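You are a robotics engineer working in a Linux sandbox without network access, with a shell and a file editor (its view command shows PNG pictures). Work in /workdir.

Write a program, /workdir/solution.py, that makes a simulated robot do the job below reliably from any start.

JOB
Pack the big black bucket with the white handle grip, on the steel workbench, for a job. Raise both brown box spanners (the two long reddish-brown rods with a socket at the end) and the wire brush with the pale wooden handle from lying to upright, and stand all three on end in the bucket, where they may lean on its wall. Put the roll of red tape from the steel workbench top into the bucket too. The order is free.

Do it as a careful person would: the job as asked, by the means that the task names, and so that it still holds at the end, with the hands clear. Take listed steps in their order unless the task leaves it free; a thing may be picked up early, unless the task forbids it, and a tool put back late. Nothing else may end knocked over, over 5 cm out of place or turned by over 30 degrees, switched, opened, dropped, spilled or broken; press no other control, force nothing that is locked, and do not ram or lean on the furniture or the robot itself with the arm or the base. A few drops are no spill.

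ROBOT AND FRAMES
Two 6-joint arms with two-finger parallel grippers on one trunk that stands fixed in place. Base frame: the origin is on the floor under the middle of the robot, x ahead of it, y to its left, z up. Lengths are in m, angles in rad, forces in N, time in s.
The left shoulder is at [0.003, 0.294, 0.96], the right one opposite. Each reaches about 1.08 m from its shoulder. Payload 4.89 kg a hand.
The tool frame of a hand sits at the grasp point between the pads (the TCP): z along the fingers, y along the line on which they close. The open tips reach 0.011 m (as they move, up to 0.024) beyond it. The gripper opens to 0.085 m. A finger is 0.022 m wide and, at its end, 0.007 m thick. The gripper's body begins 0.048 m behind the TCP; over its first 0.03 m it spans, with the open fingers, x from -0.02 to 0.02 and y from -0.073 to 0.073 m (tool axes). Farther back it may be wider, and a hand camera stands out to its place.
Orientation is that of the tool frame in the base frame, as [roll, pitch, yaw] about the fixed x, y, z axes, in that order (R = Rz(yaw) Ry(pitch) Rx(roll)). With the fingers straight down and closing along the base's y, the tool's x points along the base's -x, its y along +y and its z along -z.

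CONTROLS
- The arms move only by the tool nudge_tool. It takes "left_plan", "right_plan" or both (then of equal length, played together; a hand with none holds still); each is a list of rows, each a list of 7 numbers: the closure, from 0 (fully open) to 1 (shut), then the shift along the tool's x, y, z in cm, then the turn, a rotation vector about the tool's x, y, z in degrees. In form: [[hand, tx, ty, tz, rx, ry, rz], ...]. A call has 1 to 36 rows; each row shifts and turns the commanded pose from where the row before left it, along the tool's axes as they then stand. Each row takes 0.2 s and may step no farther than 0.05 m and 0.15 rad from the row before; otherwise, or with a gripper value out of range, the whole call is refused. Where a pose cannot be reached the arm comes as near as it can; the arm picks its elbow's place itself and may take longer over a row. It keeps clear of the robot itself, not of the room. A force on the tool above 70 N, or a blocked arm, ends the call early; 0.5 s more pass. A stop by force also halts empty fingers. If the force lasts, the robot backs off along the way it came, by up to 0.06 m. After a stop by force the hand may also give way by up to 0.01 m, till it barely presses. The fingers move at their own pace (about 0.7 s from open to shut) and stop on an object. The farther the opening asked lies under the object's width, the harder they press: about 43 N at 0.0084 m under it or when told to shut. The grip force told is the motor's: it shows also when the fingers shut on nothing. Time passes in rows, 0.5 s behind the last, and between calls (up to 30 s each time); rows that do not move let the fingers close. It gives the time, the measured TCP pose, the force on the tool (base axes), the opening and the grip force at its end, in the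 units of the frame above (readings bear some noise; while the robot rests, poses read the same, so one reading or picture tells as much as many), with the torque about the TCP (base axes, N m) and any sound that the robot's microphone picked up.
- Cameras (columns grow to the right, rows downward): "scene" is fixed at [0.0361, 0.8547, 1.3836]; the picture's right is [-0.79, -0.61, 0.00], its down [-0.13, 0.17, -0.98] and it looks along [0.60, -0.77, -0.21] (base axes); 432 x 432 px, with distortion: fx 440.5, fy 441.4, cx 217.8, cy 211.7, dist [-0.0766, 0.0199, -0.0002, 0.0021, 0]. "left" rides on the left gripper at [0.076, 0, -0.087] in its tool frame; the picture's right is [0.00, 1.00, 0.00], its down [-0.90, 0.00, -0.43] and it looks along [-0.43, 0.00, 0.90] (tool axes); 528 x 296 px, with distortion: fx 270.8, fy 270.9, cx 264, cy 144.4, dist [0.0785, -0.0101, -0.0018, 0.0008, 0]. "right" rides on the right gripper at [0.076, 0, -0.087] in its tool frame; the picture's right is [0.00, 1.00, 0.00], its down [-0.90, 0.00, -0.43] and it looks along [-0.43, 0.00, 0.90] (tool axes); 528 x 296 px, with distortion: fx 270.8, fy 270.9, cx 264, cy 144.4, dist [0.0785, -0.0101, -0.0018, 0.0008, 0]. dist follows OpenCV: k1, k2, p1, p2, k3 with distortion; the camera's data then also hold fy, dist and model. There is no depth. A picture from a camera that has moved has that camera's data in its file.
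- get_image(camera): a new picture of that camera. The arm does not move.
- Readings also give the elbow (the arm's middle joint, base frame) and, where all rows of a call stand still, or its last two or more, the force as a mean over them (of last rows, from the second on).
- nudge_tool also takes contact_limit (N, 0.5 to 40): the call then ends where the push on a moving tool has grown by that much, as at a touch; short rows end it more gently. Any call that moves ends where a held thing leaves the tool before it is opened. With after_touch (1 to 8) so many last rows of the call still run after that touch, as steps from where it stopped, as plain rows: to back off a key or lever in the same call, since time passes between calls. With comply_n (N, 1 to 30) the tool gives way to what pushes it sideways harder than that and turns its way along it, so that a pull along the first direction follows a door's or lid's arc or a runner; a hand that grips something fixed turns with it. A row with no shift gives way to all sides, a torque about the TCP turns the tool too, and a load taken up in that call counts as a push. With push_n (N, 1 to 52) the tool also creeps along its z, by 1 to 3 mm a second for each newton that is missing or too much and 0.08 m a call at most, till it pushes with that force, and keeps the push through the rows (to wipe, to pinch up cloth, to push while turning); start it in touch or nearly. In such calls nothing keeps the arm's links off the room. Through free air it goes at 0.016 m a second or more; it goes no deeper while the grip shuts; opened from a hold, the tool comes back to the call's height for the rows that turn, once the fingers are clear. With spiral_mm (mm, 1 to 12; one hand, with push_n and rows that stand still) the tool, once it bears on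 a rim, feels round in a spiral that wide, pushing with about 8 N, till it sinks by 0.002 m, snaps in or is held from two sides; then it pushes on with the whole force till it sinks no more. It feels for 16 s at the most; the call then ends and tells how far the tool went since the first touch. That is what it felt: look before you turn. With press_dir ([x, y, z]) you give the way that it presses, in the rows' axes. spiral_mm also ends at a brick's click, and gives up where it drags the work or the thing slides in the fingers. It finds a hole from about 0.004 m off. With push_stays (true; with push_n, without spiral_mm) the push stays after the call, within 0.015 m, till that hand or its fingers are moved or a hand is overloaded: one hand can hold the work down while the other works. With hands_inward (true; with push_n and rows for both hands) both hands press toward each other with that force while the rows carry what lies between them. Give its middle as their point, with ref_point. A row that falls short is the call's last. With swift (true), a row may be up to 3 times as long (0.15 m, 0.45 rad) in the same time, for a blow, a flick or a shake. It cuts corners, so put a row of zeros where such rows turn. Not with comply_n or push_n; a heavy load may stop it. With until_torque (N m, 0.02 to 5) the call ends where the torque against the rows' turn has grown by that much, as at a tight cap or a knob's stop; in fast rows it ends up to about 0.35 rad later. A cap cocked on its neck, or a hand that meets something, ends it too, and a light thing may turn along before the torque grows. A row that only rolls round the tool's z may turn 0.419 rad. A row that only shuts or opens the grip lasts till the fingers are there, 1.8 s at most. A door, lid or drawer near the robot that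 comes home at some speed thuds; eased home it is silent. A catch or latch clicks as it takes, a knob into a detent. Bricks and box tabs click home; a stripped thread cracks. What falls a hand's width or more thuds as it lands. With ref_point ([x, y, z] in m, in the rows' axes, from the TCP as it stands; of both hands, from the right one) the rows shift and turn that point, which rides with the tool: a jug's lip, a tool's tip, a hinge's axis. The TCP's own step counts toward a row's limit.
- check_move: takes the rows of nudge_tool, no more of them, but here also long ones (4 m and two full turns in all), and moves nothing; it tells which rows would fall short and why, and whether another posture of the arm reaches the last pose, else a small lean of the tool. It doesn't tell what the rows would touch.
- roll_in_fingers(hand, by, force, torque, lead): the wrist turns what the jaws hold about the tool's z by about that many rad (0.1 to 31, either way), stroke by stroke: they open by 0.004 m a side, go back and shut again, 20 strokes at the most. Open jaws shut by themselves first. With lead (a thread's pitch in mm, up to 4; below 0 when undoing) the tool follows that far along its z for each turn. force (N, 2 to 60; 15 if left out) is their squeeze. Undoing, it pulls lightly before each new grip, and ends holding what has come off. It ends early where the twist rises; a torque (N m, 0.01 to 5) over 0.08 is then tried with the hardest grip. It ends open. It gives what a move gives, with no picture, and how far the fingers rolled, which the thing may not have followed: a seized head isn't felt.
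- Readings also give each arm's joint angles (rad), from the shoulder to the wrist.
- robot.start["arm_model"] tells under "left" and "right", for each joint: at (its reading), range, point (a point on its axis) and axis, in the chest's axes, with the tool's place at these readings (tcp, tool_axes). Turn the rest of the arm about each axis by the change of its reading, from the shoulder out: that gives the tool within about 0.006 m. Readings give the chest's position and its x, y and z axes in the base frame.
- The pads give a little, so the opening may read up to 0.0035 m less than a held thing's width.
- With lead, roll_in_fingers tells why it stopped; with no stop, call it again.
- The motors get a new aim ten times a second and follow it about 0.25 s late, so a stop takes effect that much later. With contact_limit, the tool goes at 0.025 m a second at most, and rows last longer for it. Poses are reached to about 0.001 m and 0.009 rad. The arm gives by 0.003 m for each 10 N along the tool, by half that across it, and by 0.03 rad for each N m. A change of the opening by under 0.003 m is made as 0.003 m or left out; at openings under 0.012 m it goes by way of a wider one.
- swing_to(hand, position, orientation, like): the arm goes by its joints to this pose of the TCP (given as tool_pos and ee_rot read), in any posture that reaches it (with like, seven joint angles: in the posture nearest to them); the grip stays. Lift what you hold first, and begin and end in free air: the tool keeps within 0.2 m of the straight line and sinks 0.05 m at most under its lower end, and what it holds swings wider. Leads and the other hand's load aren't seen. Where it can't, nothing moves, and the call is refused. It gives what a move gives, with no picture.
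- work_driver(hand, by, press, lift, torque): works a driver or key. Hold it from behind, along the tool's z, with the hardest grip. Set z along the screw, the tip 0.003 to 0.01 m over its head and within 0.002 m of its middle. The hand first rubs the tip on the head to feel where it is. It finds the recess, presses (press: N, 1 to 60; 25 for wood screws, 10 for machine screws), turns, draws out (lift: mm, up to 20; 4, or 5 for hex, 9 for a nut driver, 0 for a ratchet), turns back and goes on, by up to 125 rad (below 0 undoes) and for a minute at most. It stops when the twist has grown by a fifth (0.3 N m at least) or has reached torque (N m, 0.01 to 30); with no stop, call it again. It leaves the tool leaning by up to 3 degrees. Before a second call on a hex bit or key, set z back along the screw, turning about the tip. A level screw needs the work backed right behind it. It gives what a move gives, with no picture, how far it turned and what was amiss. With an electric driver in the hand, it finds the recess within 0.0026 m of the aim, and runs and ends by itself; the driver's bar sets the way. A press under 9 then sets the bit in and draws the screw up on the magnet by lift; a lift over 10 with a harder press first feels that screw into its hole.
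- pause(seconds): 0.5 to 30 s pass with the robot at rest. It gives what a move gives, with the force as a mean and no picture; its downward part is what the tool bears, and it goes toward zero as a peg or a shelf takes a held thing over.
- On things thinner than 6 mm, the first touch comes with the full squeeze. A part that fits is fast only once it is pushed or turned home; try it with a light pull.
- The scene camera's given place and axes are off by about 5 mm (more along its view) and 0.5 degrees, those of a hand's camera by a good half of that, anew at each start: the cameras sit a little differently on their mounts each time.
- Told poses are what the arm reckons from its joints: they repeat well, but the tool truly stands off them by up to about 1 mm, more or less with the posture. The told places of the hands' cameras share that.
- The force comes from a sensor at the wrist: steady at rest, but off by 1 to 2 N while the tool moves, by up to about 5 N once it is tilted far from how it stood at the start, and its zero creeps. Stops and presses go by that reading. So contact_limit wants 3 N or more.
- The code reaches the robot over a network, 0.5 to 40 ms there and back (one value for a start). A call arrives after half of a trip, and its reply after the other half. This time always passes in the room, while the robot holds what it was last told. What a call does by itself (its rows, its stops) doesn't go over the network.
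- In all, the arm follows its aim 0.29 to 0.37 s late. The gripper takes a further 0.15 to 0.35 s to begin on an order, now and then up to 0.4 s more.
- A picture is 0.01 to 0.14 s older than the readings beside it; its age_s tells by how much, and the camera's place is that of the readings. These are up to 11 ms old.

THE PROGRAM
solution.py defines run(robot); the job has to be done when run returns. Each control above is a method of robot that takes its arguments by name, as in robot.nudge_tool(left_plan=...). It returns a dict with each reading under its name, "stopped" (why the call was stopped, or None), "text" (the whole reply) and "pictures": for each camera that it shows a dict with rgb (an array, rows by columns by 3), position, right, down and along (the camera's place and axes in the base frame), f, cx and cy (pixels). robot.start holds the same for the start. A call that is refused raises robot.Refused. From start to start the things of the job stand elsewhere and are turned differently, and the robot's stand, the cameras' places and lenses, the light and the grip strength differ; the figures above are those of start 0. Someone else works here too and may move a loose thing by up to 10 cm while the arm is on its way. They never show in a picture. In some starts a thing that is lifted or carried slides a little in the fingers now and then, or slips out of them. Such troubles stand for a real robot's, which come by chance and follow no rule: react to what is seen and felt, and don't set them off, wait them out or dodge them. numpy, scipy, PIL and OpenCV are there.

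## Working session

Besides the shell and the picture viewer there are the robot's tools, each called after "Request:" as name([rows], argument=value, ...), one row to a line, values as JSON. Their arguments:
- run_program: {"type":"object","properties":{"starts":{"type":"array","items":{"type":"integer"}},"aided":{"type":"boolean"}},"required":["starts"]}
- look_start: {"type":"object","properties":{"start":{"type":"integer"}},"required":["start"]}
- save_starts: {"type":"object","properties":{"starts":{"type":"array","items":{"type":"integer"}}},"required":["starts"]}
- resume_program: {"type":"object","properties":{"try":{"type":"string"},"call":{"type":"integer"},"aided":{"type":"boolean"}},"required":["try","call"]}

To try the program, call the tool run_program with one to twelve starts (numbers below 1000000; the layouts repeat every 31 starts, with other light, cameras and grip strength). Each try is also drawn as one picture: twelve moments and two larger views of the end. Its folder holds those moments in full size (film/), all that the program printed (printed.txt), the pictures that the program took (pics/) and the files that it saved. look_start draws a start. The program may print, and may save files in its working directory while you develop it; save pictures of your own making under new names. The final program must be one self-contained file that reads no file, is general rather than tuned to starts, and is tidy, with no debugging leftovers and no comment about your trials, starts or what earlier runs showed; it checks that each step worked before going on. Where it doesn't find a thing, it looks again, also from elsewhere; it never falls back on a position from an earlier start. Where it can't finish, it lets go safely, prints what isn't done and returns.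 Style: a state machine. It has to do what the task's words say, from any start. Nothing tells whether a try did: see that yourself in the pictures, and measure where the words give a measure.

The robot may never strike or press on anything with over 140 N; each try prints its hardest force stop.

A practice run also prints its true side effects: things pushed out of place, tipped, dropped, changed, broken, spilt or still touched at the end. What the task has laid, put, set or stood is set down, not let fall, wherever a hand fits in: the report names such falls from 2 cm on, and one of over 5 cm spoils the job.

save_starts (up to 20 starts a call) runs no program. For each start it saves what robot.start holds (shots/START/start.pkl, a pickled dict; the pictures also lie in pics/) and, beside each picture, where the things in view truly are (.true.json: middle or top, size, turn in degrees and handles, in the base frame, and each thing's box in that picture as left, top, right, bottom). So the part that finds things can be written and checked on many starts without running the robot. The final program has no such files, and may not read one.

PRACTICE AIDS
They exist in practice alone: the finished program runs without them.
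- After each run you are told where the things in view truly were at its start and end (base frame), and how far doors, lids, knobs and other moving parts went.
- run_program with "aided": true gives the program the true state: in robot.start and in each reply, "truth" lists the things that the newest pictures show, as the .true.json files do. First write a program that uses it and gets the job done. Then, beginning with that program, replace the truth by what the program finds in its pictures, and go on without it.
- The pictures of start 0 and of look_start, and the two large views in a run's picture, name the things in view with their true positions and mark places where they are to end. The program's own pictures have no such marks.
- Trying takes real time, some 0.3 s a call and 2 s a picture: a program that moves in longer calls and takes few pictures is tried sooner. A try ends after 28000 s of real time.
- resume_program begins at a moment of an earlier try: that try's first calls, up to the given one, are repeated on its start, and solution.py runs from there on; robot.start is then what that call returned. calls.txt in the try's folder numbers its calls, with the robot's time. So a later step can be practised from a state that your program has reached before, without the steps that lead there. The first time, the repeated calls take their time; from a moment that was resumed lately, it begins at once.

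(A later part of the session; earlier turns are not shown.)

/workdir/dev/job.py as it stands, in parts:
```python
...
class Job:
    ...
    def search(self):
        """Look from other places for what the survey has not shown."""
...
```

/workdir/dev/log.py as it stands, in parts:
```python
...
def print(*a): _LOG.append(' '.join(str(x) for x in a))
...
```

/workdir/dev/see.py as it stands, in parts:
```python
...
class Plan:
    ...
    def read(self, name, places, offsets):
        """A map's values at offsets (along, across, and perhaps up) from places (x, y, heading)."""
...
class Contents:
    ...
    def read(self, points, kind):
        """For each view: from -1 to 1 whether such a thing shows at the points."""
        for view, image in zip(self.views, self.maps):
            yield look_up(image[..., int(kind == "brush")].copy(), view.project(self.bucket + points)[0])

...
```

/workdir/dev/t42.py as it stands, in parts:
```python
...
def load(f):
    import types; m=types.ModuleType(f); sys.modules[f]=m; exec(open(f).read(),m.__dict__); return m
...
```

Request:
run_program(starts=[234,235,236,237,238,239,240,241,242,243,244,245])

```text
start 234: the program ran to its end; ended at 448 s after 174 calls; force stops 0; side effects: none; picture: runs/028_start234/film.png
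truly, at the start (base frame, m): box spanner middle [0.81, -0.415, 0.865], turned -90.0 degrees; bucket middle [0.71, 0.36, 0.982], turned -90.0 degrees; box spanner middle [0.81, -0.085, 0.865], turned -90.0 degrees; wire brush middle [0.682, -0.139, 0.87], turned 53.0 degrees; insulating tape middle [0.755, 0.166, 0.859], turned -141.0 degrees; bucket handle middle [0.577, 0.36, 1.088], turned to 93.0 degrees (shut 93.0, open -93.0)
truly, at the end (base frame, m): box spanner middle [0.747, 0.302, 1.003], turned 117.0 degrees; bucket middle [0.71, 0.363, 0.982], turned -89.0 degrees; box spanner middle [0.71, 0.449, 1.006], turned -90.0 degrees; wire brush middle [0.794, 0.383, 0.983], turned -165.0 degrees; insulating tape middle [0.666, 0.351, 0.863], turned -156.0 degrees; bucket handle middle [0.577, 0.36, 1.088], turned to 93.0 degrees (shut 93.0, open -93.0)
truly, parts that move: bucket handle turns from 93 (shut) to -93 (open) degrees: 93 at the start, 93 to 93 on the way, 93 at the end; bench vice jaw slides from 0 (shut) to 80 (open) mm: 60 at the start, 60 to 60 on the way, 60 at the end; ball valve lever turns from 0 (shut) to 90 (open) degrees: 0 at the start, 0 to 0 on the way, 0 at the end; carton flap turns from -90 (shut) to 172 (open) degrees: 115.6 at the start, 20 to 115.6 on the way, 20 at the end; bench vice screw turns from 0 (shut) to 4800 (open) degrees: 3600 at the start, 3600 to 3600 on the way, 3600 at the end; carton flap turns from -90 (shut) to 172 (open) degrees: 115.6 at the start, 115.6 to 115.6 on the way, 115.6 at the end; carton flap turns from -90 (shut) to 172 (open) degrees: 125.5 at the start, 125.5 to 125.5 on the way, 125.5 at the end
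Done: the tape lies in the bucket, and the brush and both spanners stand in it.

start 235: the program ran to its end; ended at 504 s after 207 calls; force stops 0; side effects: none; picture: runs/028_start235/film.png
truly, at the start (base frame, m): box spanner middle [0.722, -0.454, 0.865], turned -113.0 degrees; bucket middle [0.66, 0.36, 0.982], turned -90.0 degrees; box spanner middle [0.704, -0.121, 0.865], turned -89.0 degrees; wire brush middle [0.64, -0.1, 0.87], turned 90.0 degrees; insulating tape middle [0.781, 0.018, 0.859], turned -96.0 degrees; bucket handle middle [0.527, 0.36, 1.088], turned to 93.0 degrees (shut 93.0, open -93.0)
truly, at the end (base frame, m): box spanner middle [0.66, 0.447, 1.007], turned -89.0 degrees; bucket middle [0.66, 0.36, 0.982], turned -90.0 degrees; box spanner middle [0.706, 0.288, 1.007], turned -59.0 degrees; wire brush middle [0.752, 0.385, 0.984], turned -165.0 degrees; insulating tape middle [0.638, 0.34, 0.863], turned -163.0 degrees; bucket handle middle [0.527, 0.36, 1.088], turned to 93.0 degrees (shut 93.0, open -93.0); bench vice jaw middle [0.614, -0.68, 0.953], slid to 0.06 (shut 0.0, open 0.08)
truly, parts that move: bucket handle turns from 93 (shut) to -93 (open) degrees: 93 at the start, 93 to 93 on the way, 93 at the end; bench vice jaw slides from 0 (shut) to 80 (open) mm: 60 at the start, 60 to 60 on the way, 60 at the end; ball valve lever turns from 0 (shut) to 90 (open) degrees: 0 at the start, 0 to 0 on the way, 0 at the end; carton flap turns from -90 (shut) to 172 (open) degrees: 115.6 at the start, 20 to 115.6 on the way, 20 at the end; carton flap turns from -90 (shut) to 172 (open) degrees: 115.6 at the start, 115.6 to 115.6 on the way, 115.6 at the end; carton flap turns from -90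 (shut) to 172 (open) degrees: 125.5 at the start, 125.5 to 125.5 on the way, 125.5 at the end; bench vice screw turns from 0 (shut) to 4800 (open) degrees: 3600 at the start, 3600 to 3600 on the way, 3600 at the end
Setback: the tape is not in the fingers
Setback: the fingers met something at the tape at (0.84, -0.05)
Done: the tape lies in the bucket, and the brush and both spanners stand in it.

start 236: the program ran to its end; ended at 685 s after 279 calls; force stops 0; side effects: none; picture: runs/028_start236/film.png
truly, at the start (base frame, m): box spanner middle [0.682, -0.456, 0.865], turned -118.0 degrees; bucket middle [0.66, 0.36, 0.982], turned -90.0 degrees; box spanner middle [0.76, -0.085, 0.865], turned -90.0 degrees; wire brush middle [0.653, -0.091, 0.87], turned -99.0 degrees; insulating tape middle [0.587, 0.109, 0.859], turned 100.0 degrees; bucket handle middle [0.527, 0.36, 1.088], turned to 93.0 degrees (shut 93.0, open -93.0)
truly, at the end (base frame, m): box spanner middle [0.707, 0.288, 1.007], turned 122.0 degrees; bucket middle [0.66, 0.36, 0.982], turned -90.0 degrees; box spanner middle [0.662, 0.449, 1.007], turned -90.0 degrees; wire brush middle [0.743, 0.381, 0.982], turned -165.0 degrees; insulating tape middle [0.632, 0.353, 0.863], turned 33.0 degrees; bucket handle middle [0.527, 0.36, 1.088], turned to 93.0 degrees (shut 93.0, open -93.0); bench vice jaw middle [0.614, -0.68, 0.953], slid to 0.06 (shut 0.0, open 0.08)
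truly, parts that move: bucket handle turns from 93 (shut) to -93 (open) degrees: 93 at the start, 93 to 93 on the way, 93 at the end; bench vice jaw slides from 0 (shut) to 80 (open) mm: 60 at the start, 60 to 60 on the way, 60 at the end; ball valve lever turns from 0 (shut) to 90 (open) degrees: 0 at the start, 0 to 0 on the way, 0 at the end; carton flap turns from -90 (shut) to 172 (open) degrees: 115.6 at the start, 20 to 115.6 on the way, 20 at the end; bench vice screw turns from 0 (shut) to 4800 (open) degrees: 3600 at the start, 3600 to 3600 on the way, 3600 at the end; carton flap turns from -90 (shut) to 172 (open) degrees: 115.6 at the start, 115.6 to 115.6 on the way, 115.6 at the end; carton flap turns from -90 (shut) to 172 (open) degrees: 125.5 at the start, 125.5 to 125.5 on the way, 125.5 at the end
Setback: stopped in row 7 (left hand): the held thing left the tool; the commanded pose is now the measured one
Setback: stopped in row 8 (left hand): the held thing left the tool; the commanded pose is now the measured one
Setback: the fingers met something at the tape at (0.70, -0.16)
Setback: stopped in row 5 (left hand): the held thing left the tool; the commanded pose is now the measured one
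Done: the tape lies in the bucket, and the brush and both spanners stand in it.

start 237: the program ran to its end; ended at 672 s after 283 calls; force stops 0; side effects: tape on the floor; picture: runs/028_start237/film.png
truly, at the start (base frame, m): box spanner middle [0.81, -0.465, 0.865], turned -90.0 degrees; bucket middle [0.71, 0.31, 0.982], turned -90.0 degrees; box spanner middle [0.81, -0.135, 0.865], turned -90.0 degrees; wire brush middle [0.673, -0.233, 0.87], turned 125.0 degrees; insulating tape middle [0.718, -0.057, 0.859], turned -107.0 degrees; bucket handle middle [0.577, 0.31, 1.088], turned to 93.0 degrees (shut 93.0, open -93.0)
truly, at the end (base frame, m): box spanner middle [0.751, 0.235, 1.007], turned 116.0 degrees; bucket middle [0.71, 0.31, 0.982], turned -90.0 degrees; box spanner middle [0.708, 0.399, 1.007], turned 91.0 degrees; wire brush middle [0.793, 0.332, 0.982], turned -165.0 degrees; bucket handle middle [0.577, 0.31, 1.088], turned to 93.0 degrees (shut 93.0, open -93.0)
truly, parts that move: bucket handle turns from 93 (shut) to -93 (open) degrees: 93 at the start, 93 to 93 on the way, 93 at the end; bench vice jaw slides from 0 (shut) to 80 (open) mm: 60 at the start, 60 to 60 on the way, 60 at the end; ball valve lever turns from 0 (shut) to 90 (open) degrees: 0 at the start, 0 to 0 on the way, 0 at the end; right workbench drawer slides from 0 (shut) to 360 (open) mm: 0 at the start, 0 to 0 on the way, 0 at the end; carton flap turns from -90 (shut) to 172 (open) degrees: 125.5 at the start, 20 to 125.5 on the way, 125.5 at the end; bench vice screw turns from 0 (shut) to 4800 (open) degrees: 3600 at the start, 3600 to 3600 on the way, 3600 at the end; left workbench drawer slides from 0 (shut) to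 360 (open) mm: 0 at the start, 0 to 0 on the way, 0 at the end; carton flap turns from -90 (shut) to 172 (open) degrees: 115.6 at the start, 115.6 to 115.6 on the way, 115.6 at the end
Setback: stopped in row 4 (left hand): the held thing left the tool; the commanded pose is now the measured one
Setback: the right hand fell short of its goal
Not done, not seen in the bucket: tape

start 238: the program ran to its end; ended at 610 s after 243 calls; force stops 0; side effects: none; picture: runs/028_start238/film.png
truly, at the start (base frame, m): box spanner middle [0.794, -0.405, 0.865], turned -102.0 degrees; bucket middle [0.71, 0.36, 0.982], turned -90.0 degrees; box spanner middle [0.826, -0.058, 0.865], turned -89.0 degrees; wire brush middle [0.697, -0.081, 0.87], turned -106.0 degrees; insulating tape middle [0.751, 0.135, 0.859], turned 130.0 degrees; bucket handle middle [0.577, 0.36, 1.088], turned to 93.0 degrees (shut 93.0, open -93.0)
truly, at the end (base frame, m): box spanner middle [0.758, 0.289, 1.007], turned 127.0 degrees; bucket middle [0.71, 0.361, 0.982], turned -90.0 degrees; box spanner middle [0.712, 0.448, 1.007], turned -89.0 degrees; wire brush middle [0.784, 0.383, 0.982], turned -157.0 degrees; insulating tape middle [0.673, 0.349, 0.863], turned 106.0 degrees; bucket handle middle [0.577, 0.36, 1.088], turned to 93.0 degrees (shut 93.0, open -93.0)
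truly, parts that move: bucket handle turns from 93 (shut) to -93 (open) degrees: 93 at the start, 93 to 93 on the way, 93 at the end; bench vice jaw slides from 0 (shut) to 80 (open) mm: 60 at the start, 60 to 60 on the way, 60 at the end; ball valve lever turns from 0 (shut) to 90 (open) degrees: 0 at the start, 0 to 0 on the way, 0 at the end; carton flap turns from -90 (shut) to 172 (open) degrees: 115.6 at the start, 20 to 115.6 on the way, 20 at the end; bench vice screw turns from 0 (shut) to 4800 (open) degrees: 3600 at the start, 3600 to 3600 on the way, 3600 at the end; carton flap turns from -90 (shut) to 172 (open) degrees: 115.6 at the start, 115.6 to 115.6 on the way, 115.6 at the end; carton flap turns from -90 (shut) to 172 (open) degrees: 125.5 at the start, 125.5 to 125.5 on the way, 125.5 at the end; right workbench drawer slides from 0 (shut) to 360 (open) mm: 0 at the start, 0 to 0 on the way, 0 at the end
Setback: stopped in row 6 (right hand): the held thing left the tool; the commanded pose is now the measured one
Setback: stopped in row 7 (right hand): the held thing left the tool; the commanded pose is now the measured one
Setback: stopped in row 9 (left hand): the held thing left the tool; the commanded pose is now the measured one
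Done: the tape lies in the bucket, and the brush and both spanners stand in it.

start 239: the program ran to its end; ended at 484 s after 189 calls; force stops 0; side effects: none; picture: runs/028_start239/film.png
truly, at the start (base frame, m): box spanner middle [0.849, -0.441, 0.865], turned -80.0 degrees; bucket middle [0.76, 0.36, 0.982], turned -90.0 degrees; box spanner middle [0.86, -0.085, 0.865], turned -90.0 degrees; wire brush middle [0.73, -0.146, 0.87], turned 95.0 degrees; insulating tape middle [0.754, 0.115, 0.859], turned 102.0 degrees; bucket handle middle [0.627, 0.36, 1.088], turned to 93.0 degrees (shut 93.0, open -93.0)
truly, at the end (base frame, m): box spanner middle [0.806, 0.286, 1.007], turned 121.0 degrees; bucket middle [0.761, 0.361, 0.982], turned -89.0 degrees; box spanner middle [0.762, 0.447, 1.006], turned -90.0 degrees; wire brush middle [0.845, 0.381, 0.983], turned -165.0 degrees; insulating tape middle [0.733, 0.343, 0.863], turned -20.0 degrees; bucket handle middle [0.628, 0.359, 1.088], turned to 93.0 degrees (shut 93.0, open -93.0)
truly, parts that move: bucket handle turns from 93 (shut) to -93 (open) degrees: 93 at the start, 93 to 93 on the way, 93 at the end; bench vice jaw slides from 0 (shut) to 80 (open) mm: 60 at the start, 60 to 60 on the way, 60 at the end; ball valve lever turns from 0 (shut) to 90 (open) degrees: 0 at the start, 0 to 0 on the way, 0 at the end; carton flap turns from -90 (shut) to 172 (open) degrees: 115.6 at the start, 20 to 115.6 on the way, 20 at the end; bench vice screw turns from 0 (shut) to 4800 (open) degrees: 3600 at the start, 3600 to 3600 on the way, 3600 at the end; carton flap turns from -90 (shut) to 172 (open) degrees: 115.6 at the start, 115.6 to 115.6 on the way,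 115.6 at the end; carton flap turns from -90 (shut) to 172 (open) degrees: 125.5 at the start, 125.5 to 125.5 on the way, 125.5 at the end
Done: the tape lies in the bucket, and the brush and both spanners stand in it.

start 240: the program ran to its end; ended at 455 s after 173 calls; force stops 0; side effects: none; picture: runs/028_start240/film.png
truly, at the start (base frame, m): box spanner middle [0.76, -0.365, 0.865], turned -90.0 degrees; bucket middle [0.66, 0.41, 0.982], turned -90.0 degrees; box spanner middle [0.769, 0.067, 0.865], turned -91.0 degrees; wire brush middle [0.662, -0.046, 0.87], turned -69.0 degrees; insulating tape middle [0.614, 0.179, 0.859], turned 22.0 degrees; bucket handle middle [0.527, 0.41, 1.088], turned to 93.0 degrees (shut 93.0, open -93.0)
truly, at the end (base frame, m): box spanner middle [0.707, 0.336, 1.007], turned 121.0 degrees; bucket middle [0.66, 0.41, 0.982], turned -90.0 degrees; box spanner middle [0.666, 0.496, 1.006], turned 89.0 degrees; wire brush middle [0.753, 0.433, 0.985], turned -165.0 degrees; insulating tape middle [0.637, 0.393, 0.863], turned 24.0 degrees; bucket handle middle [0.527, 0.411, 1.088], turned to 93.0 degrees (shut 93.0, open -93.0); bench vice jaw middle [0.614, -0.63, 0.953], slid to 0.06 (shut 0.0, open 0.08); bench vice screw middle [0.474, -0.63, 0.874], turned to 3600.0 degrees (shut 0.0, open 4800.0)
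truly, parts that move: bucket handle turns from 93 (shut) to -93 (open) degrees: 93 at the start, 93 to 93 on the way, 93 at the end; bench vice jaw slides from 0 (shut) to 80 (open) mm: 60 at the start, 60 to 60 on the way, 60 at the end; bench vice screw turns from 0 (shut) to 4800 (open) degrees: 3600 at the start, 3600 to 3600 on the way, 3600 at the end; ball valve lever turns from 0 (shut) to 90 (open) degrees: 0 at the start, 0 to 0 on the way, 0 at the end; carton flap turns from -90 (shut) to 172 (open) degrees: 20 at the start, 20 to 115.6 on the way, 115.6 at the end; carton flap turns from -90 (shut) to 172 (open) degrees: 115.6 at the start, 115.6 to 115.6 on the way, 115.6 at the end; carton flap turns from -90 (shut) to 172 (open) degrees: 125.5 at the start, 125.5 to 125.5 on the way, 125.5 at the end
Done: the tape lies in the bucket, and the brush and both spanners stand in it.

start 241: the program ran to its end; ended at 572 s after 231 calls; force stops 0; side effects: none; picture: runs/028_start241/film.png
truly, at the start (base frame, m): box spanner middle [0.709, -0.485, 0.865], turned -82.0 degrees; bucket middle [0.71, 0.31, 0.982], turned -90.0 degrees; box spanner middle [0.812, -0.158, 0.865], turned -86.0 degrees; wire brush middle [0.679, -0.156, 0.87], turned 90.0 degrees; insulating tape middle [0.659, 0.046, 0.859], turned 10.0 degrees; bucket handle middle [0.577, 0.31, 1.088], turned to 93.0 degrees (shut 93.0, open -93.0)
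truly, at the end (base frame, m): box spanner middle [0.753, 0.236, 1.007], turned 119.0 degrees; bucket middle [0.71, 0.31, 0.982], turned -90.0 degrees; box spanner middle [0.713, 0.395, 1.006], turned -91.0 degrees; wire brush middle [0.794, 0.331, 0.983], turned -165.0 degrees; insulating tape middle [0.682, 0.29, 0.863], turned -12.0 degrees; bucket handle middle [0.577, 0.311, 1.088], turned to 93.0 degrees (shut 93.0, open -93.0)
truly, parts that move: bucket handle turns from 93 (shut) to -93 (open) degrees: 93 at the start, 93 to 93 on the way, 93 at the end; bench vice jaw slides from 0 (shut) to 80 (open) mm: 60 at the start, 60 to 60 on the way, 60 at the end; ball valve lever turns from 0 (shut) to 90 (open) degrees: 0 at the start, 0 to 0 on the way, 0 at the end; carton flap turns from -90 (shut) to 172 (open) degrees: 115.6 at the start, 20 to 115.6 on the way, 20 at the end; bench vice screw turns from 0 (shut) to 4800 (open) degrees: 3600 at the start, 3600 to 3600 on the way, 3600 at the end; carton flap turns from -90 (shut) to 172 (open) degrees: 115.6 at the start, 115.6 to 115.6 on the way, 115.6 at the end; carton flap turns from -90 (shut) to 172 (open) degrees: 125.5 at the start, 125.5 to 125.5 on the way, 125.5 at the end
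Setback: stopped in row 4 (right hand): the held thing left the tool; the commanded pose is now the measured one
Setback: stopped in row 6 (left hand): the held thing left the tool; the commanded pose is now the measured one
Done: the tape lies in the bucket, and the brush and both spanners stand in it.

start 242: the program ran to its end; ended at 561 s after 225 calls; force stops 0; side effects: none; picture: runs/028_start242/film.png
truly, at the start (base frame, m): box spanner middle [0.745, -0.403, 0.865], turned -101.0 degrees; bucket middle [0.66, 0.41, 0.982], turned -90.0 degrees; box spanner middle [0.76, -0.035, 0.865], turned -90.0 degrees; wire brush middle [0.691, -0.064, 0.87], turned 82.0 degrees; insulating tape middle [0.592, 0.175, 0.859], turned 178.0 degrees; bucket handle middle [0.527, 0.41, 1.088], turned to 93.0 degrees (shut 93.0, open -93.0)
truly, at the end (base frame, m): box spanner middle [0.707, 0.338, 1.007], turned 122.0 degrees; bucket middle [0.659, 0.412, 0.982], turned -90.0 degrees; box spanner middle [0.664, 0.496, 1.006], turned -91.0 degrees; wire brush middle [0.743, 0.431, 0.983], turned -165.0 degrees; insulating tape middle [0.629, 0.392, 0.863], turned -162.0 degrees; bucket handle middle [0.526, 0.411, 1.088], turned to 93.0 degrees (shut 93.0, open -93.0); bench vice jaw middle [0.614, -0.63, 0.953], slid to 0.06 (shut 0.0, open 0.08); bench vice screw middle [0.474, -0.63, 0.874], turned to 3600.0 degrees (shut 0.0, open 4800.0)
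truly, parts that move: bucket handle turns from 93 (shut) to -93 (open) degrees: 93 at the start, 93 to 93 on the way, 93 at the end; bench vice jaw slides from 0 (shut) to 80 (open) mm: 60 at the start, 60 to 60 on the way, 60 at the end; bench vice screw turns from 0 (shut) to 4800 (open) degrees: 3600 at the start, 3600 to 3600 on the way, 3600 at the end; ball valve lever turns from 0 (shut) to 90 (open) degrees: 0 at the start, 0 to 0 on the way, 0 at the end; carton flap turns from -90 (shut) to 172 (open) degrees: 20 at the start, 20 to 115.6 on the way, 20 at the end; carton flap turns from -90 (shut) to 172 (open) degrees: 115.6 at the start, 115.6 to 115.6 on the way, 115.6 at the end; carton flap turns from -90 (shut) to 172 (open) degrees: 125.5 at the start, 125.5 to 125.5 on the way, 125.5 at the end
Setback: the tape at (0.59, 0.18) is no longer there
Setback: stopped in row 5 (left hand): the held thing left the tool; the commanded pose is now the measured one
Done: the tape lies in the bucket, and the brush and both spanners stand in it.

start 243: the program ran to its end; ended at 501 s after 202 calls; force stops 0; side effects: none; picture: runs/028_start243/film.png
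truly, at the start (base frame, m): box spanner middle [0.76, -0.365, 0.865], turned -90.0 degrees; bucket middle [0.66, 0.41, 0.982], turned -90.0 degrees; box spanner middle [0.76, -0.035, 0.865], turned -90.0 degrees; wire brush middle [0.642, -0.095, 0.87], turned 112.0 degrees; insulating tape middle [0.621, 0.201, 0.859], turned 133.0 degrees; bucket handle middle [0.527, 0.41, 1.088], turned to 93.0 degrees (shut 93.0, open -93.0)
truly, at the end (base frame, m): box spanner middle [0.657, 0.497, 1.006], turned -90.0 degrees; bucket middle [0.659, 0.411, 0.982], turned -90.0 degrees; box spanner middle [0.703, 0.334, 1.007], turned -59.0 degrees; wire brush middle [0.743, 0.431, 0.983], turned -165.0 degrees; insulating tape middle [0.625, 0.392, 0.863], turned 37.0 degrees; bucket handle middle [0.527, 0.411, 1.088], turned to 93.0 degrees (shut 93.0, open -93.0); bench vice jaw middle [0.614, -0.63, 0.953], slid to 0.06 (shut 0.0, open 0.08); bench vice screw middle [0.474, -0.63, 0.874], turned to 3600.0 degrees (shut 0.0, open 4800.0)
truly, parts that move: bucket handle turns from 93 (shut) to -93 (open) degrees: 93 at the start, 93 to 93 on the way, 93 at the end; bench vice jaw slides from 0 (shut) to 80 (open) mm: 60 at the start, 60 to 60 on the way, 60 at the end; bench vice screw turns from 0 (shut) to 4800 (open) degrees: 3600 at the start, 3600 to 3600 on the way, 3600 at the end; ball valve lever turns from 0 (shut) to 90 (open) degrees: 0 at the start, 0 to 0 on the way, 0 at the end; carton flap turns from -90 (shut) to 172 (open) degrees: 115.6 at the start, 20 to 115.6 on the way, 20 at the end; carton flap turns from -90 (shut) to 172 (open) degrees: 115.6 at the start, 115.6 to 115.6 on the way, 115.6 at the end; carton flap turns from -90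 (shut) to 172 (open) degrees: 125.5 at the start, 125.5 to 125.5 on the way, 125.5 at the end
Setback: the spanner at (0.66, -0.35) is no longer there
Done: the tape lies in the bucket, and the brush and both spanners stand in it.

start 244: the program ran to its end; ended at 476 s after 187 calls; force stops 0; side effects: none; picture: runs/028_start244/film.png
truly, at the start (base frame, m): box spanner middle [0.685, -0.21, 0.865], turned 86.0 degrees; bucket middle [0.66, 0.31, 0.982], turned -90.0 degrees; box spanner middle [0.76, -0.135, 0.865], turned -90.0 degrees; wire brush middle [0.615, -0.225, 0.87], turned 97.0 degrees; insulating tape middle [0.65, 0.111, 0.859], turned -19.0 degrees; bucket handle middle [0.527, 0.31, 1.088], turned to 93.0 degrees (shut 93.0, open -93.0)
truly, at the end (base frame, m): box spanner middle [0.717, 0.232, 1.008], turned -42.0 degrees; bucket middle [0.66, 0.31, 0.982], turned -90.0 degrees; box spanner middle [0.661, 0.399, 1.007], turned -88.0 degrees; wire brush middle [0.752, 0.336, 0.984], turned -165.0 degrees; insulating tape middle [0.644, 0.289, 0.863], turned -169.0 degrees; bucket handle middle [0.527, 0.31, 1.088], turned to 93.0 degrees (shut 93.0, open -93.0)
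truly, parts that move: bucket handle turns from 93 (shut) to -93 (open) degrees: 93 at the start, 93 to 93 on the way, 93 at the end; bench vice jaw slides from 0 (shut) to 80 (open) mm: 60 at the start, 60 to 60 on the way, 60 at the end; ball valve lever turns from 0 (shut) to 90 (open) degrees: 0 at the start, 0 to 0 on the way, 0 at the end; carton flap turns from -90 (shut) to 172 (open) degrees: 115.6 at the start, 20 to 115.6 on the way, 20 at the end; carton flap turns from -90 (shut) to 172 (open) degrees: 115.6 at the start, 115.6 to 115.6 on the way, 115.6 at the end; carton flap turns from -90 (shut) to 172 (open) degrees: 125.5 at the start, 125.5 to 125.5 on the way, 125.5 at the end
Done: the tape lies in the bucket, and the brush and both spanners stand in it.

start 245: the program ran to its end; ended at 484 s after 189 calls; force stops 0; side effects: none; picture: runs/028_start245/film.png
truly, at the start (base frame, m): box spanner middle [0.812, -0.45, 0.865], turned -97.0 degrees; bucket middle [0.76, 0.36, 0.982], turned -90.0 degrees; box spanner middle [0.86, -0.085, 0.865], turned -90.0 degrees; wire brush middle [0.767, -0.098, 0.87], turned 93.0 degrees; insulating tape middle [0.741, 0.097, 0.859], turned -27.0 degrees; bucket handle middle [0.627, 0.36, 1.088], turned to 93.0 degrees (shut 93.0, open -93.0)
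truly, at the end (base frame, m): box spanner middle [0.802, 0.286, 1.006], turned 122.0 degrees; bucket middle [0.759, 0.36, 0.982], turned -91.0 degrees; box spanner middle [0.762, 0.446, 1.006], turned -91.0 degrees; wire brush middle [0.844, 0.381, 0.983], turned -164.0 degrees; insulating tape middle [0.726, 0.344, 0.863], turned -54.0 degrees; bucket handle middle [0.627, 0.361, 1.088], turned to 93.0 degrees (shut 93.0, open -93.0)
truly, parts that move: bucket handle turns from 93 (shut) to -93 (open) degrees: 93 at the start, 93 to 93 on the way, 93 at the end; bench vice jaw slides from 0 (shut) to 80 (open) mm: 60 at the start, 60 to 60 on the way, 60 at the end; ball valve lever turns from 0 (shut) to 90 (open) degrees: 0 at the start, 0 to 0 on the way, 0 at the end; left workbench drawer slides from 0 (shut) to 360 (open) mm: 0 at the start, 0 to 0 on the way, 0 at the end; right workbench drawer slides from 0 (shut) to 360 (open) mm: 0 at the start, 0 to 0 on the way, 0 at the end; carton flap turns from -90 (shut) to 172 (open) degrees: 115.6 at the start, 20 to 115.6 on the way, 20 at the end; bench vice screw turns from 0 (shut) to 4800 (open) degrees: 3600 at the start, 3600 to 3600 on the way, 3600 at the end; carton flap turns from -90 (shut) to 172 (open) degrees: 115.6 at the start, 115.6 to 115.6 on the way, 115.6 at the end
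Done: the tape lies in the bucket, and the brush and both spanners stand in it.
```

View /workdir/runs/028_start237/film.png

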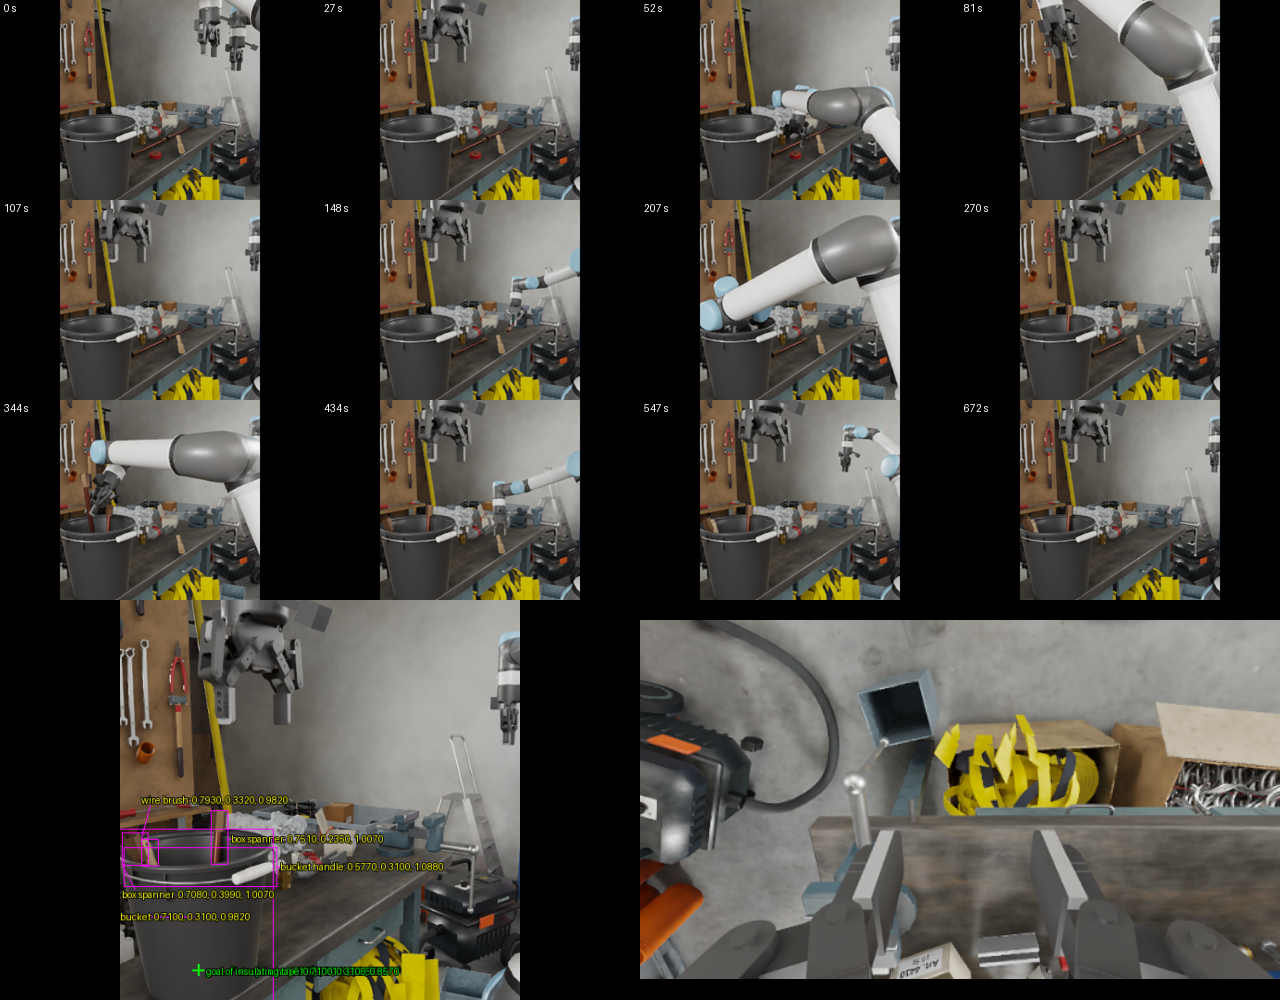

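```bash
cd /workdir; sed -n 1,52p runs/028_start237/calls.txt | cut -c1-150; ls runs/028_start237/pics | head -30
```

```text
1 2.5 s nudge_tool
2 2.5 s get_image
3 4.6 s nudge_tool
4 6.9 s nudge_tool
5 12.1 s nudge_tool
6 12.1 s get_image
7 20.5 s nudge_tool
8 22.2 s nudge_tool
9 22.2 s get_image
10 27.2 s nudge_tool
11 29.5 s nudge_tool
12 29.5 s get_image
13 31.6 s nudge_tool
14 31.6 s get_image
15 33.5 s nudge_tool
16 33.5 s get_image
17 39.8 s nudge_tool
18 41.1 s nudge_tool
19 45.0 s nudge_tool
20 45.0 s get_image
21 51.7 s nudge_tool
22 51.8 s get_image
23 54.8 s nudge_tool
24 57.0 s nudge_tool
25 59.3 s nudge_tool
26 60.9 s nudge_tool
27 61.8 s nudge_tool
28 63.6 s nudge_tool
29 64.7 s nudge_tool
30 72.3 s nudge_tool
31 72.3 s get_image
32 80.8 s nudge_tool
33 82.7 s nudge_tool
34 82.7 s get_image
35 87.6 s nudge_tool
36 89.9 s nudge_tool
37 89.9 s get_image
38 91.8 s nudge_tool
39 91.8 s get_image
40 93.8 s nudge_tool
41 93.8 s get_image
42 99.9 s nudge_tool
43 99.9 s get_image
44 102.0 s nudge_tool
45 102.0 s get_image
46 104.0 s nudge_tool
47 104.0 s get_image
48 107.5 s nudge_tool
49 110.2 s nudge_tool
50 110.2 s get_image
51 113.2 s nudge_tool
52 113.2 s get_image
000_left.json
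000_left.png
000_right.json
000_right.png
000_scene.json
000_scene.png
002_left.json
002_left.png
008_left.json
008_left.png
012_left.json
012_left.png
016_right.json
016_right.png
018_right.json
018_right.png
021_right.json
021_right.png
027_left.json
027_left.png
030_left.json
030_left.png
042_left.json
042_left.png
046_left.json
046_left.png
050_right.json
050_right.png
052_right.json
052_right.png
```

```bash
cd /workdir && cat > dev/t49.py <<'EOF'
import re,glob,sys,pickle,numpy as np
from scipy.spatial.transform import Rotation as Ro
want=sys.argv[1]
for d in sorted(glob.glob('runs/0[1-9]*_start*')):
    if int(d[5:8])<16: continue
    try: L=open(d+'/log.txt').read().split('\n'); R={r['n']:r for r in pickle.load(open(d+'/reads.pkl','rb'))}
    except: continue
    kind=None
    for i,l in enumerate(L):
        m=re.search(r'find_again close (\w+)',l)
        if m: kind=m.group(1)
        m=re.search(r'(?:!! call|touch) (\d+) stopped in row (\d+) \((\w+) hand\): the held',l)
        if m and kind==want:
            r=R[int(m.group(1))]; a=m.group(3); p=np.array(r[a+'_tool_pos']); A=Ro.from_euler('xyz',r[a+'_ee_rot']).as_matrix()
            h=np.arctan2(*np.cross(A[:,1],[0,0,-1])[1::-1]); s=np.array([np.cos(h),np.sin(h)]); t=np.degrees(np.arctan2(A[2,0],A[:2,0]@s))
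            q=None
            for k in L[i:]:
                mm=re.match(r'\s+T \d+ %s \[([-\d.]+), ([-\d.]+), ([-\d.]+)\] yaw \S+ tilt (\d+)'%want,k)
                if mm: q=np.array([float(x) for x in mm.groups()]); break
            e=q[:2]-p[:2] if q is not None else np.zeros(2)
            print(d[5:].ljust(13),a[0],r['state'].ljust(6),'row',m.group(2).ljust(2),'z %.3f h %3.0f t %3.0f'%(p[2],np.degrees(h)%360,t),'along %4.0f across %4.0f'%(1000*e@s,1000*e@[-s[1],s[0]]),'end',q is not None and q[2:].tolist())
EOF
python3 dev/t49.py tape
```

```text
019_start110  r relay  row 4  z 1.064 h 210 t -15 along 1154 across    8 end [0.009, 0.0]
021_start112  l carry  row 5  z 0.979 h 180 t -14 along    8 across    8 end [0.859, 0.0]
021_start118  l carry  row 8  z 1.025 h 180 t -14 along  -16 across  -12 end [0.859, 0.0]
021_start123  l carry  row 5  z 0.955 h 180 t -14 along   -2 across   -2 end [0.859, 0.0]
021_start141  r relay  row 4  z 0.959 h 270 t -28 along    1 across  -12 end [0.859, 0.0]
022_start110  l carry  row 12 z 1.207 h 150 t -14 along   64 across -116 end [0.863, 180.0]
022_start110  r relay  row 6  z 0.960 h 120 t  45 along  375 across -157 end [0.863, 180.0]
023_start127  r relay  row 5  z 0.955 h 240 t -28 along   -9 across    6 end [0.859, 0.0]
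023_start128  l carry  row 9  z 1.060 h 255 t -14 along  -17 across   11 end [0.859, 0.0]
023_start133  r relay  row 4  z 0.960 h 240 t -28 along  -10 across   -4 end [0.859, 0.0]
026_start105  l carry  row 5  z 0.973 h 210 t -14 along    1 across    2 end [0.859, 0.0]
026_start105  l carry  row 7  z 1.002 h 210 t -14 along    0 across    1 end [0.859, 0.0]
026_start123  r relay  row 6  z 0.966 h 255 t -28 along  -10 across   10 end [0.859, 0.0]
026_start220  l carry  row 8  z 1.030 h 180 t -14 along   30 across -478 end [0.863, 180.0]
026_start220  l carry  row 6  z 0.980 h 165 t -14 along  142 across -477 end [0.863, 180.0]
027_start225  l carry  row 7  z 0.995 h 210 t -14 along -160 across -337 end [0.863, 0.0]
027_start226  r grip   row 1  z 0.876 h 225 t -28 along   48 across    2 end [0.859, 0.0]
```

```bash
cd /workdir && cat > solution.py <<'EOF'
def run(robot):
    s=robot.start
    print(s['time'],s['left_tool_pos'],s['left_ee_rot'],s['stopped'],s['left_gripper_width'])
    for i in range(6):
        for c in ('scene','left'):
            o=robot.get_image(camera=c)
            print(i,c,[(t['centre'],t['yaw'],t['tilt']) for t in o['truth'] if 'tape' in t['name']],end=' ')
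        r=robot.pause(seconds=0.5); print(r['time'],[l for l in r['text'].split('\n') if 'heard' in l])
EOF
```

```text
(no output)
```

Request:
resume_program(try="028_start237", call=25, aided=true)

```text
start 237: the program ran to its end; ended at 65 s after 18 calls; force stops 0; side effects: tape is still touched; picture: runs/029_start237/film.png
truly, at the start (base frame, m): box spanner middle [0.81, -0.465, 0.865], turned -90.0 degrees; bucket middle [0.71, 0.31, 0.982], turned -90.0 degrees; box spanner middle [0.81, -0.135, 0.865], turned -90.0 degrees; wire brush middle [0.673, -0.233, 0.87], turned 125.0 degrees; insulating tape middle [0.718, -0.057, 0.859], turned -107.0 degrees; bucket handle middle [0.577, 0.31, 1.088], turned to 93.0 degrees (shut 93.0, open -93.0)
truly, at the end (base frame, m): box spanner middle [0.81, -0.465, 0.865], turned -90.0 degrees; bucket middle [0.71, 0.31, 0.982], turned -90.0 degrees; box spanner middle [0.81, -0.135, 0.865], turned -90.0 degrees; wire brush middle [0.673, -0.233, 0.87], turned 125.0 degrees; insulating tape middle [0.691, -0.033, 1.048], turned -106.0 degrees; ball valve lever middle [0.917, -0.058, 0.904], turned to 0.0 degrees (shut 0.0, open 90.0); hex bolt middle [0.9, 0.09, 0.905], turned -90.0 degrees; ball valve middle [0.91, -0.01, 0.87], turned -82.0 degrees; brass nipple middle [0.9, -0.17, 0.88], turned -90.0 degrees; earthing clamp middle [0.91, 0.17, 0.864], turned -70.0 degrees; bucket handle middle [0.577, 0.31, 1.088], turned to 93.0 degrees (shut 93.0, open -93.0); industrial plug middle [0.906, -0.285, 0.878], turned -80.0 degrees; fusion coupler middle [1.055, 0.012, 0.914], turned -60.0 degrees; cable lug middle [0.893, 0.26, 0.862], turned -75.0 degrees; cable gland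 middle [1.0, -0.27, 0.872], turned -90.0 degrees; pipe flange middle [1.04, 0.15, 0.87], turned -90.0 degrees
truly, parts that move: bucket handle turns from 93 (shut) to -93 (open) degrees: 93 at the start, 93 to 93 on the way, 93 at the end; bench vice jaw slides from 0 (shut) to 80 (open) mm: 60 at the start, 60 to 60 on the way, 60 at the end; ball valve lever turns from 0 (shut) to 90 (open) degrees: 0 at the start, 0 to 0 on the way, 0 at the end; right workbench drawer slides from 0 (shut) to 360 (open) mm: 0 at the start, 0 to 0 on the way, 0 at the end
59.3 [0.6907, -0.0295, 1.0645] [3.14, 0.248, -1.572] None 0.0621
0 scene [([0.691, -0.033, 1.049], -106.0, 0)] 0 left [([0.691, -0.033, 1.049], -106.0, 0)] 60.3 []
1 scene [([0.691, -0.033, 1.048], -106.0, 0)] 1 left [([0.691, -0.033, 1.048], -106.0, 0)] 61.3 []
2 scene [([0.691, -0.033, 1.048], -106.0, 0)] 2 left [([0.691, -0.033, 1.048], -106.0, 0)] 62.4 []
3 scene [([0.691, -0.033, 1.048], -106.0, 0)] 3 left [([0.691, -0.033, 1.048], -106.0, 0)] 63.4 []
4 scene [([0.691, -0.033, 1.048], -106.0, 0)] 4 left [([0.691, -0.033, 1.048], -106.0, 0)] 64.4 []
5 scene [([0.691, -0.033, 1.048], -106.0, 0)] 5 left [([0.691, -0.033, 1.048], -106.0, 0)] 65.4 []
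```

Request:
resume_program(try="028_start237", call=26, aided=true)

```text
start 237: the program ran to its end; ended at 69 s after 18 calls; force stops 0; side effects: tape on the floor; picture: runs/030_start237/film.png
truly, at the start (base frame, m): box spanner middle [0.81, -0.465, 0.865], turned -90.0 degrees; bucket middle [0.71, 0.31, 0.982], turned -90.0 degrees; box spanner middle [0.81, -0.135, 0.865], turned -90.0 degrees; wire brush middle [0.673, -0.233, 0.87], turned 125.0 degrees; insulating tape middle [0.718, -0.057, 0.859], turned -107.0 degrees; bucket handle middle [0.577, 0.31, 1.088], turned to 93.0 degrees (shut 93.0, open -93.0)
truly, at the end (base frame, m): box spanner middle [0.81, -0.465, 0.865], turned -90.0 degrees; bucket middle [0.71, 0.31, 0.982], turned -90.0 degrees; box spanner middle [0.81, -0.135, 0.865], turned -90.0 degrees; wire brush middle [0.673, -0.233, 0.87], turned 125.0 degrees; bucket handle middle [0.577, 0.31, 1.088], turned to 93.0 degrees (shut 93.0, open -93.0); hex bolt middle [0.9, 0.09, 0.905], turned -90.0 degrees; earthing clamp middle [0.91, 0.17, 0.864], turned -70.0 degrees; ball valve lever middle [0.917, -0.058, 0.904], turned to 0.0 degrees (shut 0.0, open 90.0); ball valve middle [0.91, -0.01, 0.87], turned -82.0 degrees
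truly, parts that move: bucket handle turns from 93 (shut) to -93 (open) degrees: 93 at the start, 93 to 93 on the way, 93 at the end; ball valve lever turns from 0 (shut) to 90 (open) degrees: 0 at the start, 0 to 0 on the way, 0 at the end
63.1 [0.6705, 0.1605, 1.2052] [-3.138, 0.246, -3.051] stopped in row 14 (left hand): the held thing left the tool; the commanded pose is now the measured one 0.0
0 scene [([0.274, 0.708, 0.105], 73.0, 132)] 0 left [([0.264, 0.733, 0.127], -87.0, 77)] 64.1 ['heard: thud']
1 scene [([0.116, 1.449, 0.032], -47.0, 63)] 1 left [([0.12, 1.448, 0.032], -47.0, 60)] 65.1 []
2 scene [([0.148, 1.484, 0.009], -54.0, 0)] 2 left [([0.148, 1.484, 0.009], -54.0, 0)] 66.2 []
3 scene [([0.148, 1.484, 0.009], -54.0, 0)] 3 left [([0.148, 1.484, 0.009], -54.0, 0)] 67.2 []
4 scene [([0.148, 1.484, 0.009], -54.0, 0)] 4 left [([0.148, 1.484, 0.009], -54.0, 0)] 68.2 []
5 scene [([0.148, 1.484, 0.009], -54.0, 0)] 5 left [([0.148, 1.484, 0.009], -54.0, 0)] 69.2 []
```

```bash
cd /workdir && cp dev/v2/final_v8.py solution.py; ls runs/028_start235/pics/*.png | sed -n 4,22p | xargs -n1 basename | tr '\n' ' '; python3 - <<'EOF'
from PIL import Image, ImageDraw
import glob
fs=sorted(glob.glob('/workdir/runs/028_start235/pics/*.png'))
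fs=[f for f in fs if not f.split('/')[-1].startswith('000')]
sel=fs[5:17]
im=Image.new('RGB',(4*396,3*222))
for i,f in enumerate(sel):
    a=Image.open(f).resize((396,222)); ImageDraw.Draw(a).text((3,3),f.split('/')[-1],fill=(255,255,0)); im.paste(a,(i%4*396,i//4*222))
im.save('/workdir/v/a.png')
EOF
```

```text
002_left.png 008_left.png 012_left.png 016_right.png 018_right.png 021_right.png 026_left.png 029_left.png 039_right.png 041_right.png 044_right.png 049_left.png 052_left.png 060_right.png 062_right.png 064_right.png 069_left.png 072_left.png 086_left.png 
```

View /workdir/v/a.png

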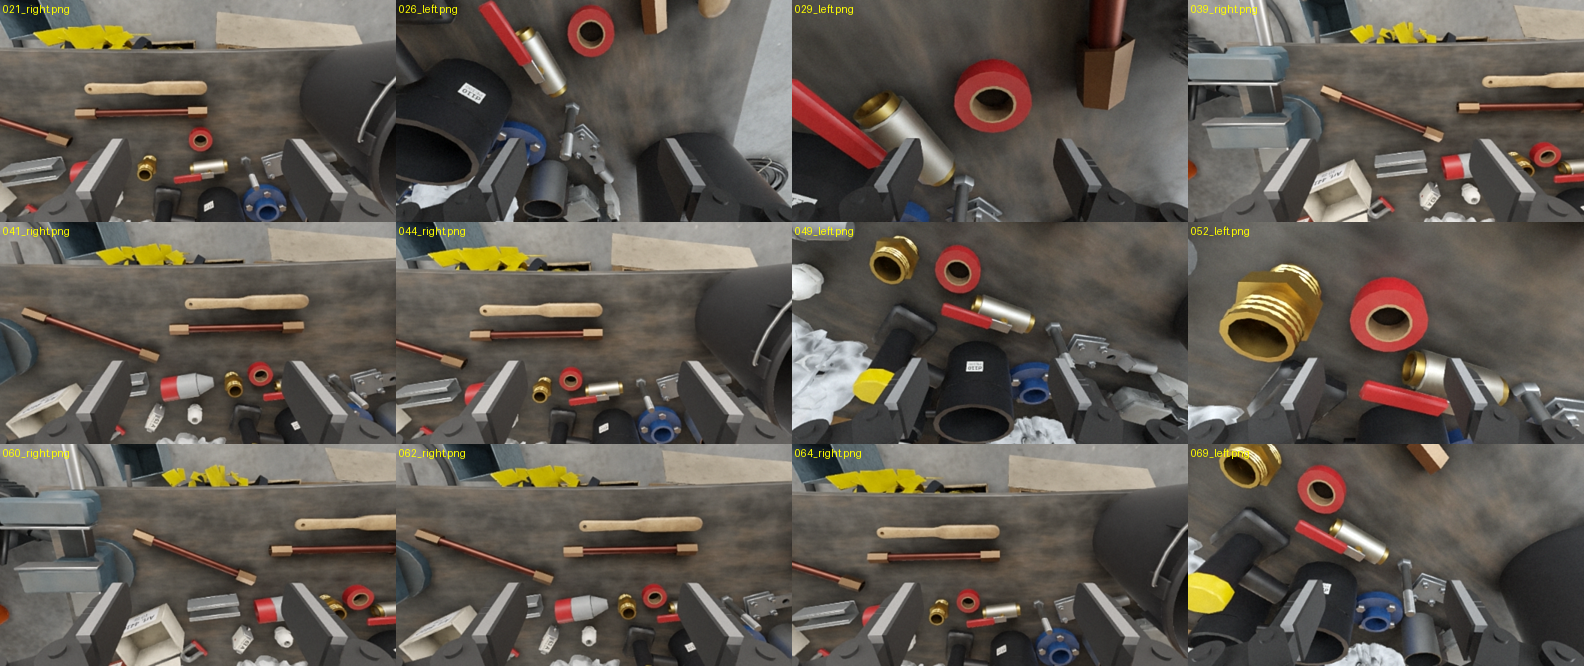

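```bash
cd /workdir && python3 - <<'EOF'
import glob,json,numpy as np
out=[]
for f in sorted(glob.glob('runs/028_start237/pics/*.json')):
    j=json.load(open(f)); p=j.get('position') or j.get('pos')
    if 'scene' not in f: out.append('%s%s(%.2f %.2f %.2f)'%(f.split('/')[-1][:3],f.split('_')[-1][0],*p))
print(' '.join(out[9:]))
EOF
```

```text
030l(0.72 -0.16 0.99) 042l(0.69 0.31 1.48) 046l(0.69 0.31 1.48) 050r(0.59 -0.49 1.33) 052r(0.60 -0.25 1.34) 055r(0.56 -0.04 1.33) 058r(0.62 -0.64 1.38) 060r(0.63 -0.37 1.38) 062r(0.60 -0.14 1.38) 066l(0.51 0.15 1.45) 069l(0.56 0.55 1.45) 074r(0.80 -0.42 1.18) 077r(0.81 -0.42 1.04) 083r(0.67 -0.38 1.07) 089r(0.67 -0.38 1.18) 094l(0.66 -0.37 1.19) 096l(0.68 -0.41 1.04) 101l(0.66 -0.38 1.19) 104l(0.62 0.41 1.37) 106l(0.66 0.39 1.18) 113l(0.69 0.31 1.48) 117l(0.69 0.31 1.48) 120r(0.59 -0.49 1.33) 123r(0.59 -0.25 1.33) 125r(0.56 -0.04 1.33) 127r(0.62 -0.64 1.38) 129r(0.63 -0.37 1.38) 131r(0.60 -0.14 1.38) 135l(0.51 0.15 1.45) 137l(0.56 0.55 1.45) 142r(0.80 -0.07 1.16) 144r(0.81 -0.07 1.02) 150r(0.80 0.02 1.06) 155r(0.79 0.02 1.16) 160l(0.74 -0.06 1.19) 162l(0.74 -0.05 1.05) 167l(0.74 -0.05 1.18) 170l(0.61 0.22 1.37) 173l(0.71 0.22 1.18) 181l(0.69 0.31 1.48) 184l(0.69 0.31 1.48) 188r(0.59 -0.49 1.33) 190r(0.60 -0.25 1.33) 192r(0.56 -0.04 1.33) 194r(0.62 -0.64 1.38) 196r(0.63 -0.37 1.38) 198r(0.60 -0.14 1.38) 202l(0.51 0.15 1.45) 204l(0.56 0.55 1.45) 208r(0.66 -0.23 1.19) 211r(0.66 -0.22 1.05) 216r(0.73 -0.08 1.19) 221r(0.73 -0.08 1.19) 226l(0.67 -0.11 1.20) 228l(0.70 -0.13 1.06) 232l(0.67 -0.10 1.20) 235l(0.57 0.28 1.37) 237l(0.62 0.28 1.19) 239l(0.67 0.30 1.08) 245l(0.69 0.31 1.48) 248l(0.69 0.31 1.48) 251r(0.59 -0.49 1.33) 253r(0.60 -0.25 1.33) 255r(0.56 -0.04 1.33) 260r(0.59 -0.49 1.34) 262r(0.59 -0.25 1.33) 264r(0.56 -0.04 1.33) 266r(0.62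 -0.64 1.38) 268r(0.63 -0.37 1.38) 270r(0.60 -0.14 1.38) 273l(0.51 0.15 1.45) 275l(0.56 0.55 1.45) 279l(0.69 0.31 1.48) 282l(0.69 0.31 1.48) 285r(0.59 -0.49 1.33) 287r(0.59 -0.25 1.33) 289r(0.56 -0.04 1.33) 291r(0.62 -0.64 1.38) 294r(0.63 -0.37 1.38) 296r(0.60 -0.14 1.38) 299l(0.51 0.15 1.45) 301l(0.56 0.55 1.45) 304l(0.69 0.31 1.48) 307l(0.69 0.31 1.48) 311r(0.59 -0.49 1.33) 313r(0.60 -0.25 1.34) 315r(0.56 -0.04 1.34) 317r(0.62 -0.64 1.38) 319r(0.63 -0.37 1.38) 321r(0.60 -0.14 1.38) 324l(0.51 0.15 1.45) 326l(0.56 0.55 1.45)
```

```bash
cd /workdir && for k in spanner brush; do python3 dev/t49.py $k | awk -v k=$k '{z=$7; n++; if(z>1.08){h++; print}} END{print k, n, "slips,", h+0, "above z 1.08"}'; done
```

```text
026_start216  l carry  row 5  z 1.111 h 275 t  25 along   83 across   -4 end [0.865, 0.0]
spanner 40 slips, 1 above z 1.08
021_start123  r relay  row 8  z 1.081 h 106 t  20 along    9 across   20 end [0.864, 83.0]
021_start141  l carry  row 17 z 1.314 h 122 t -31 along -204 across  -49 end [0.864, 83.0]
brush 18 slips, 2 above z 1.08
```

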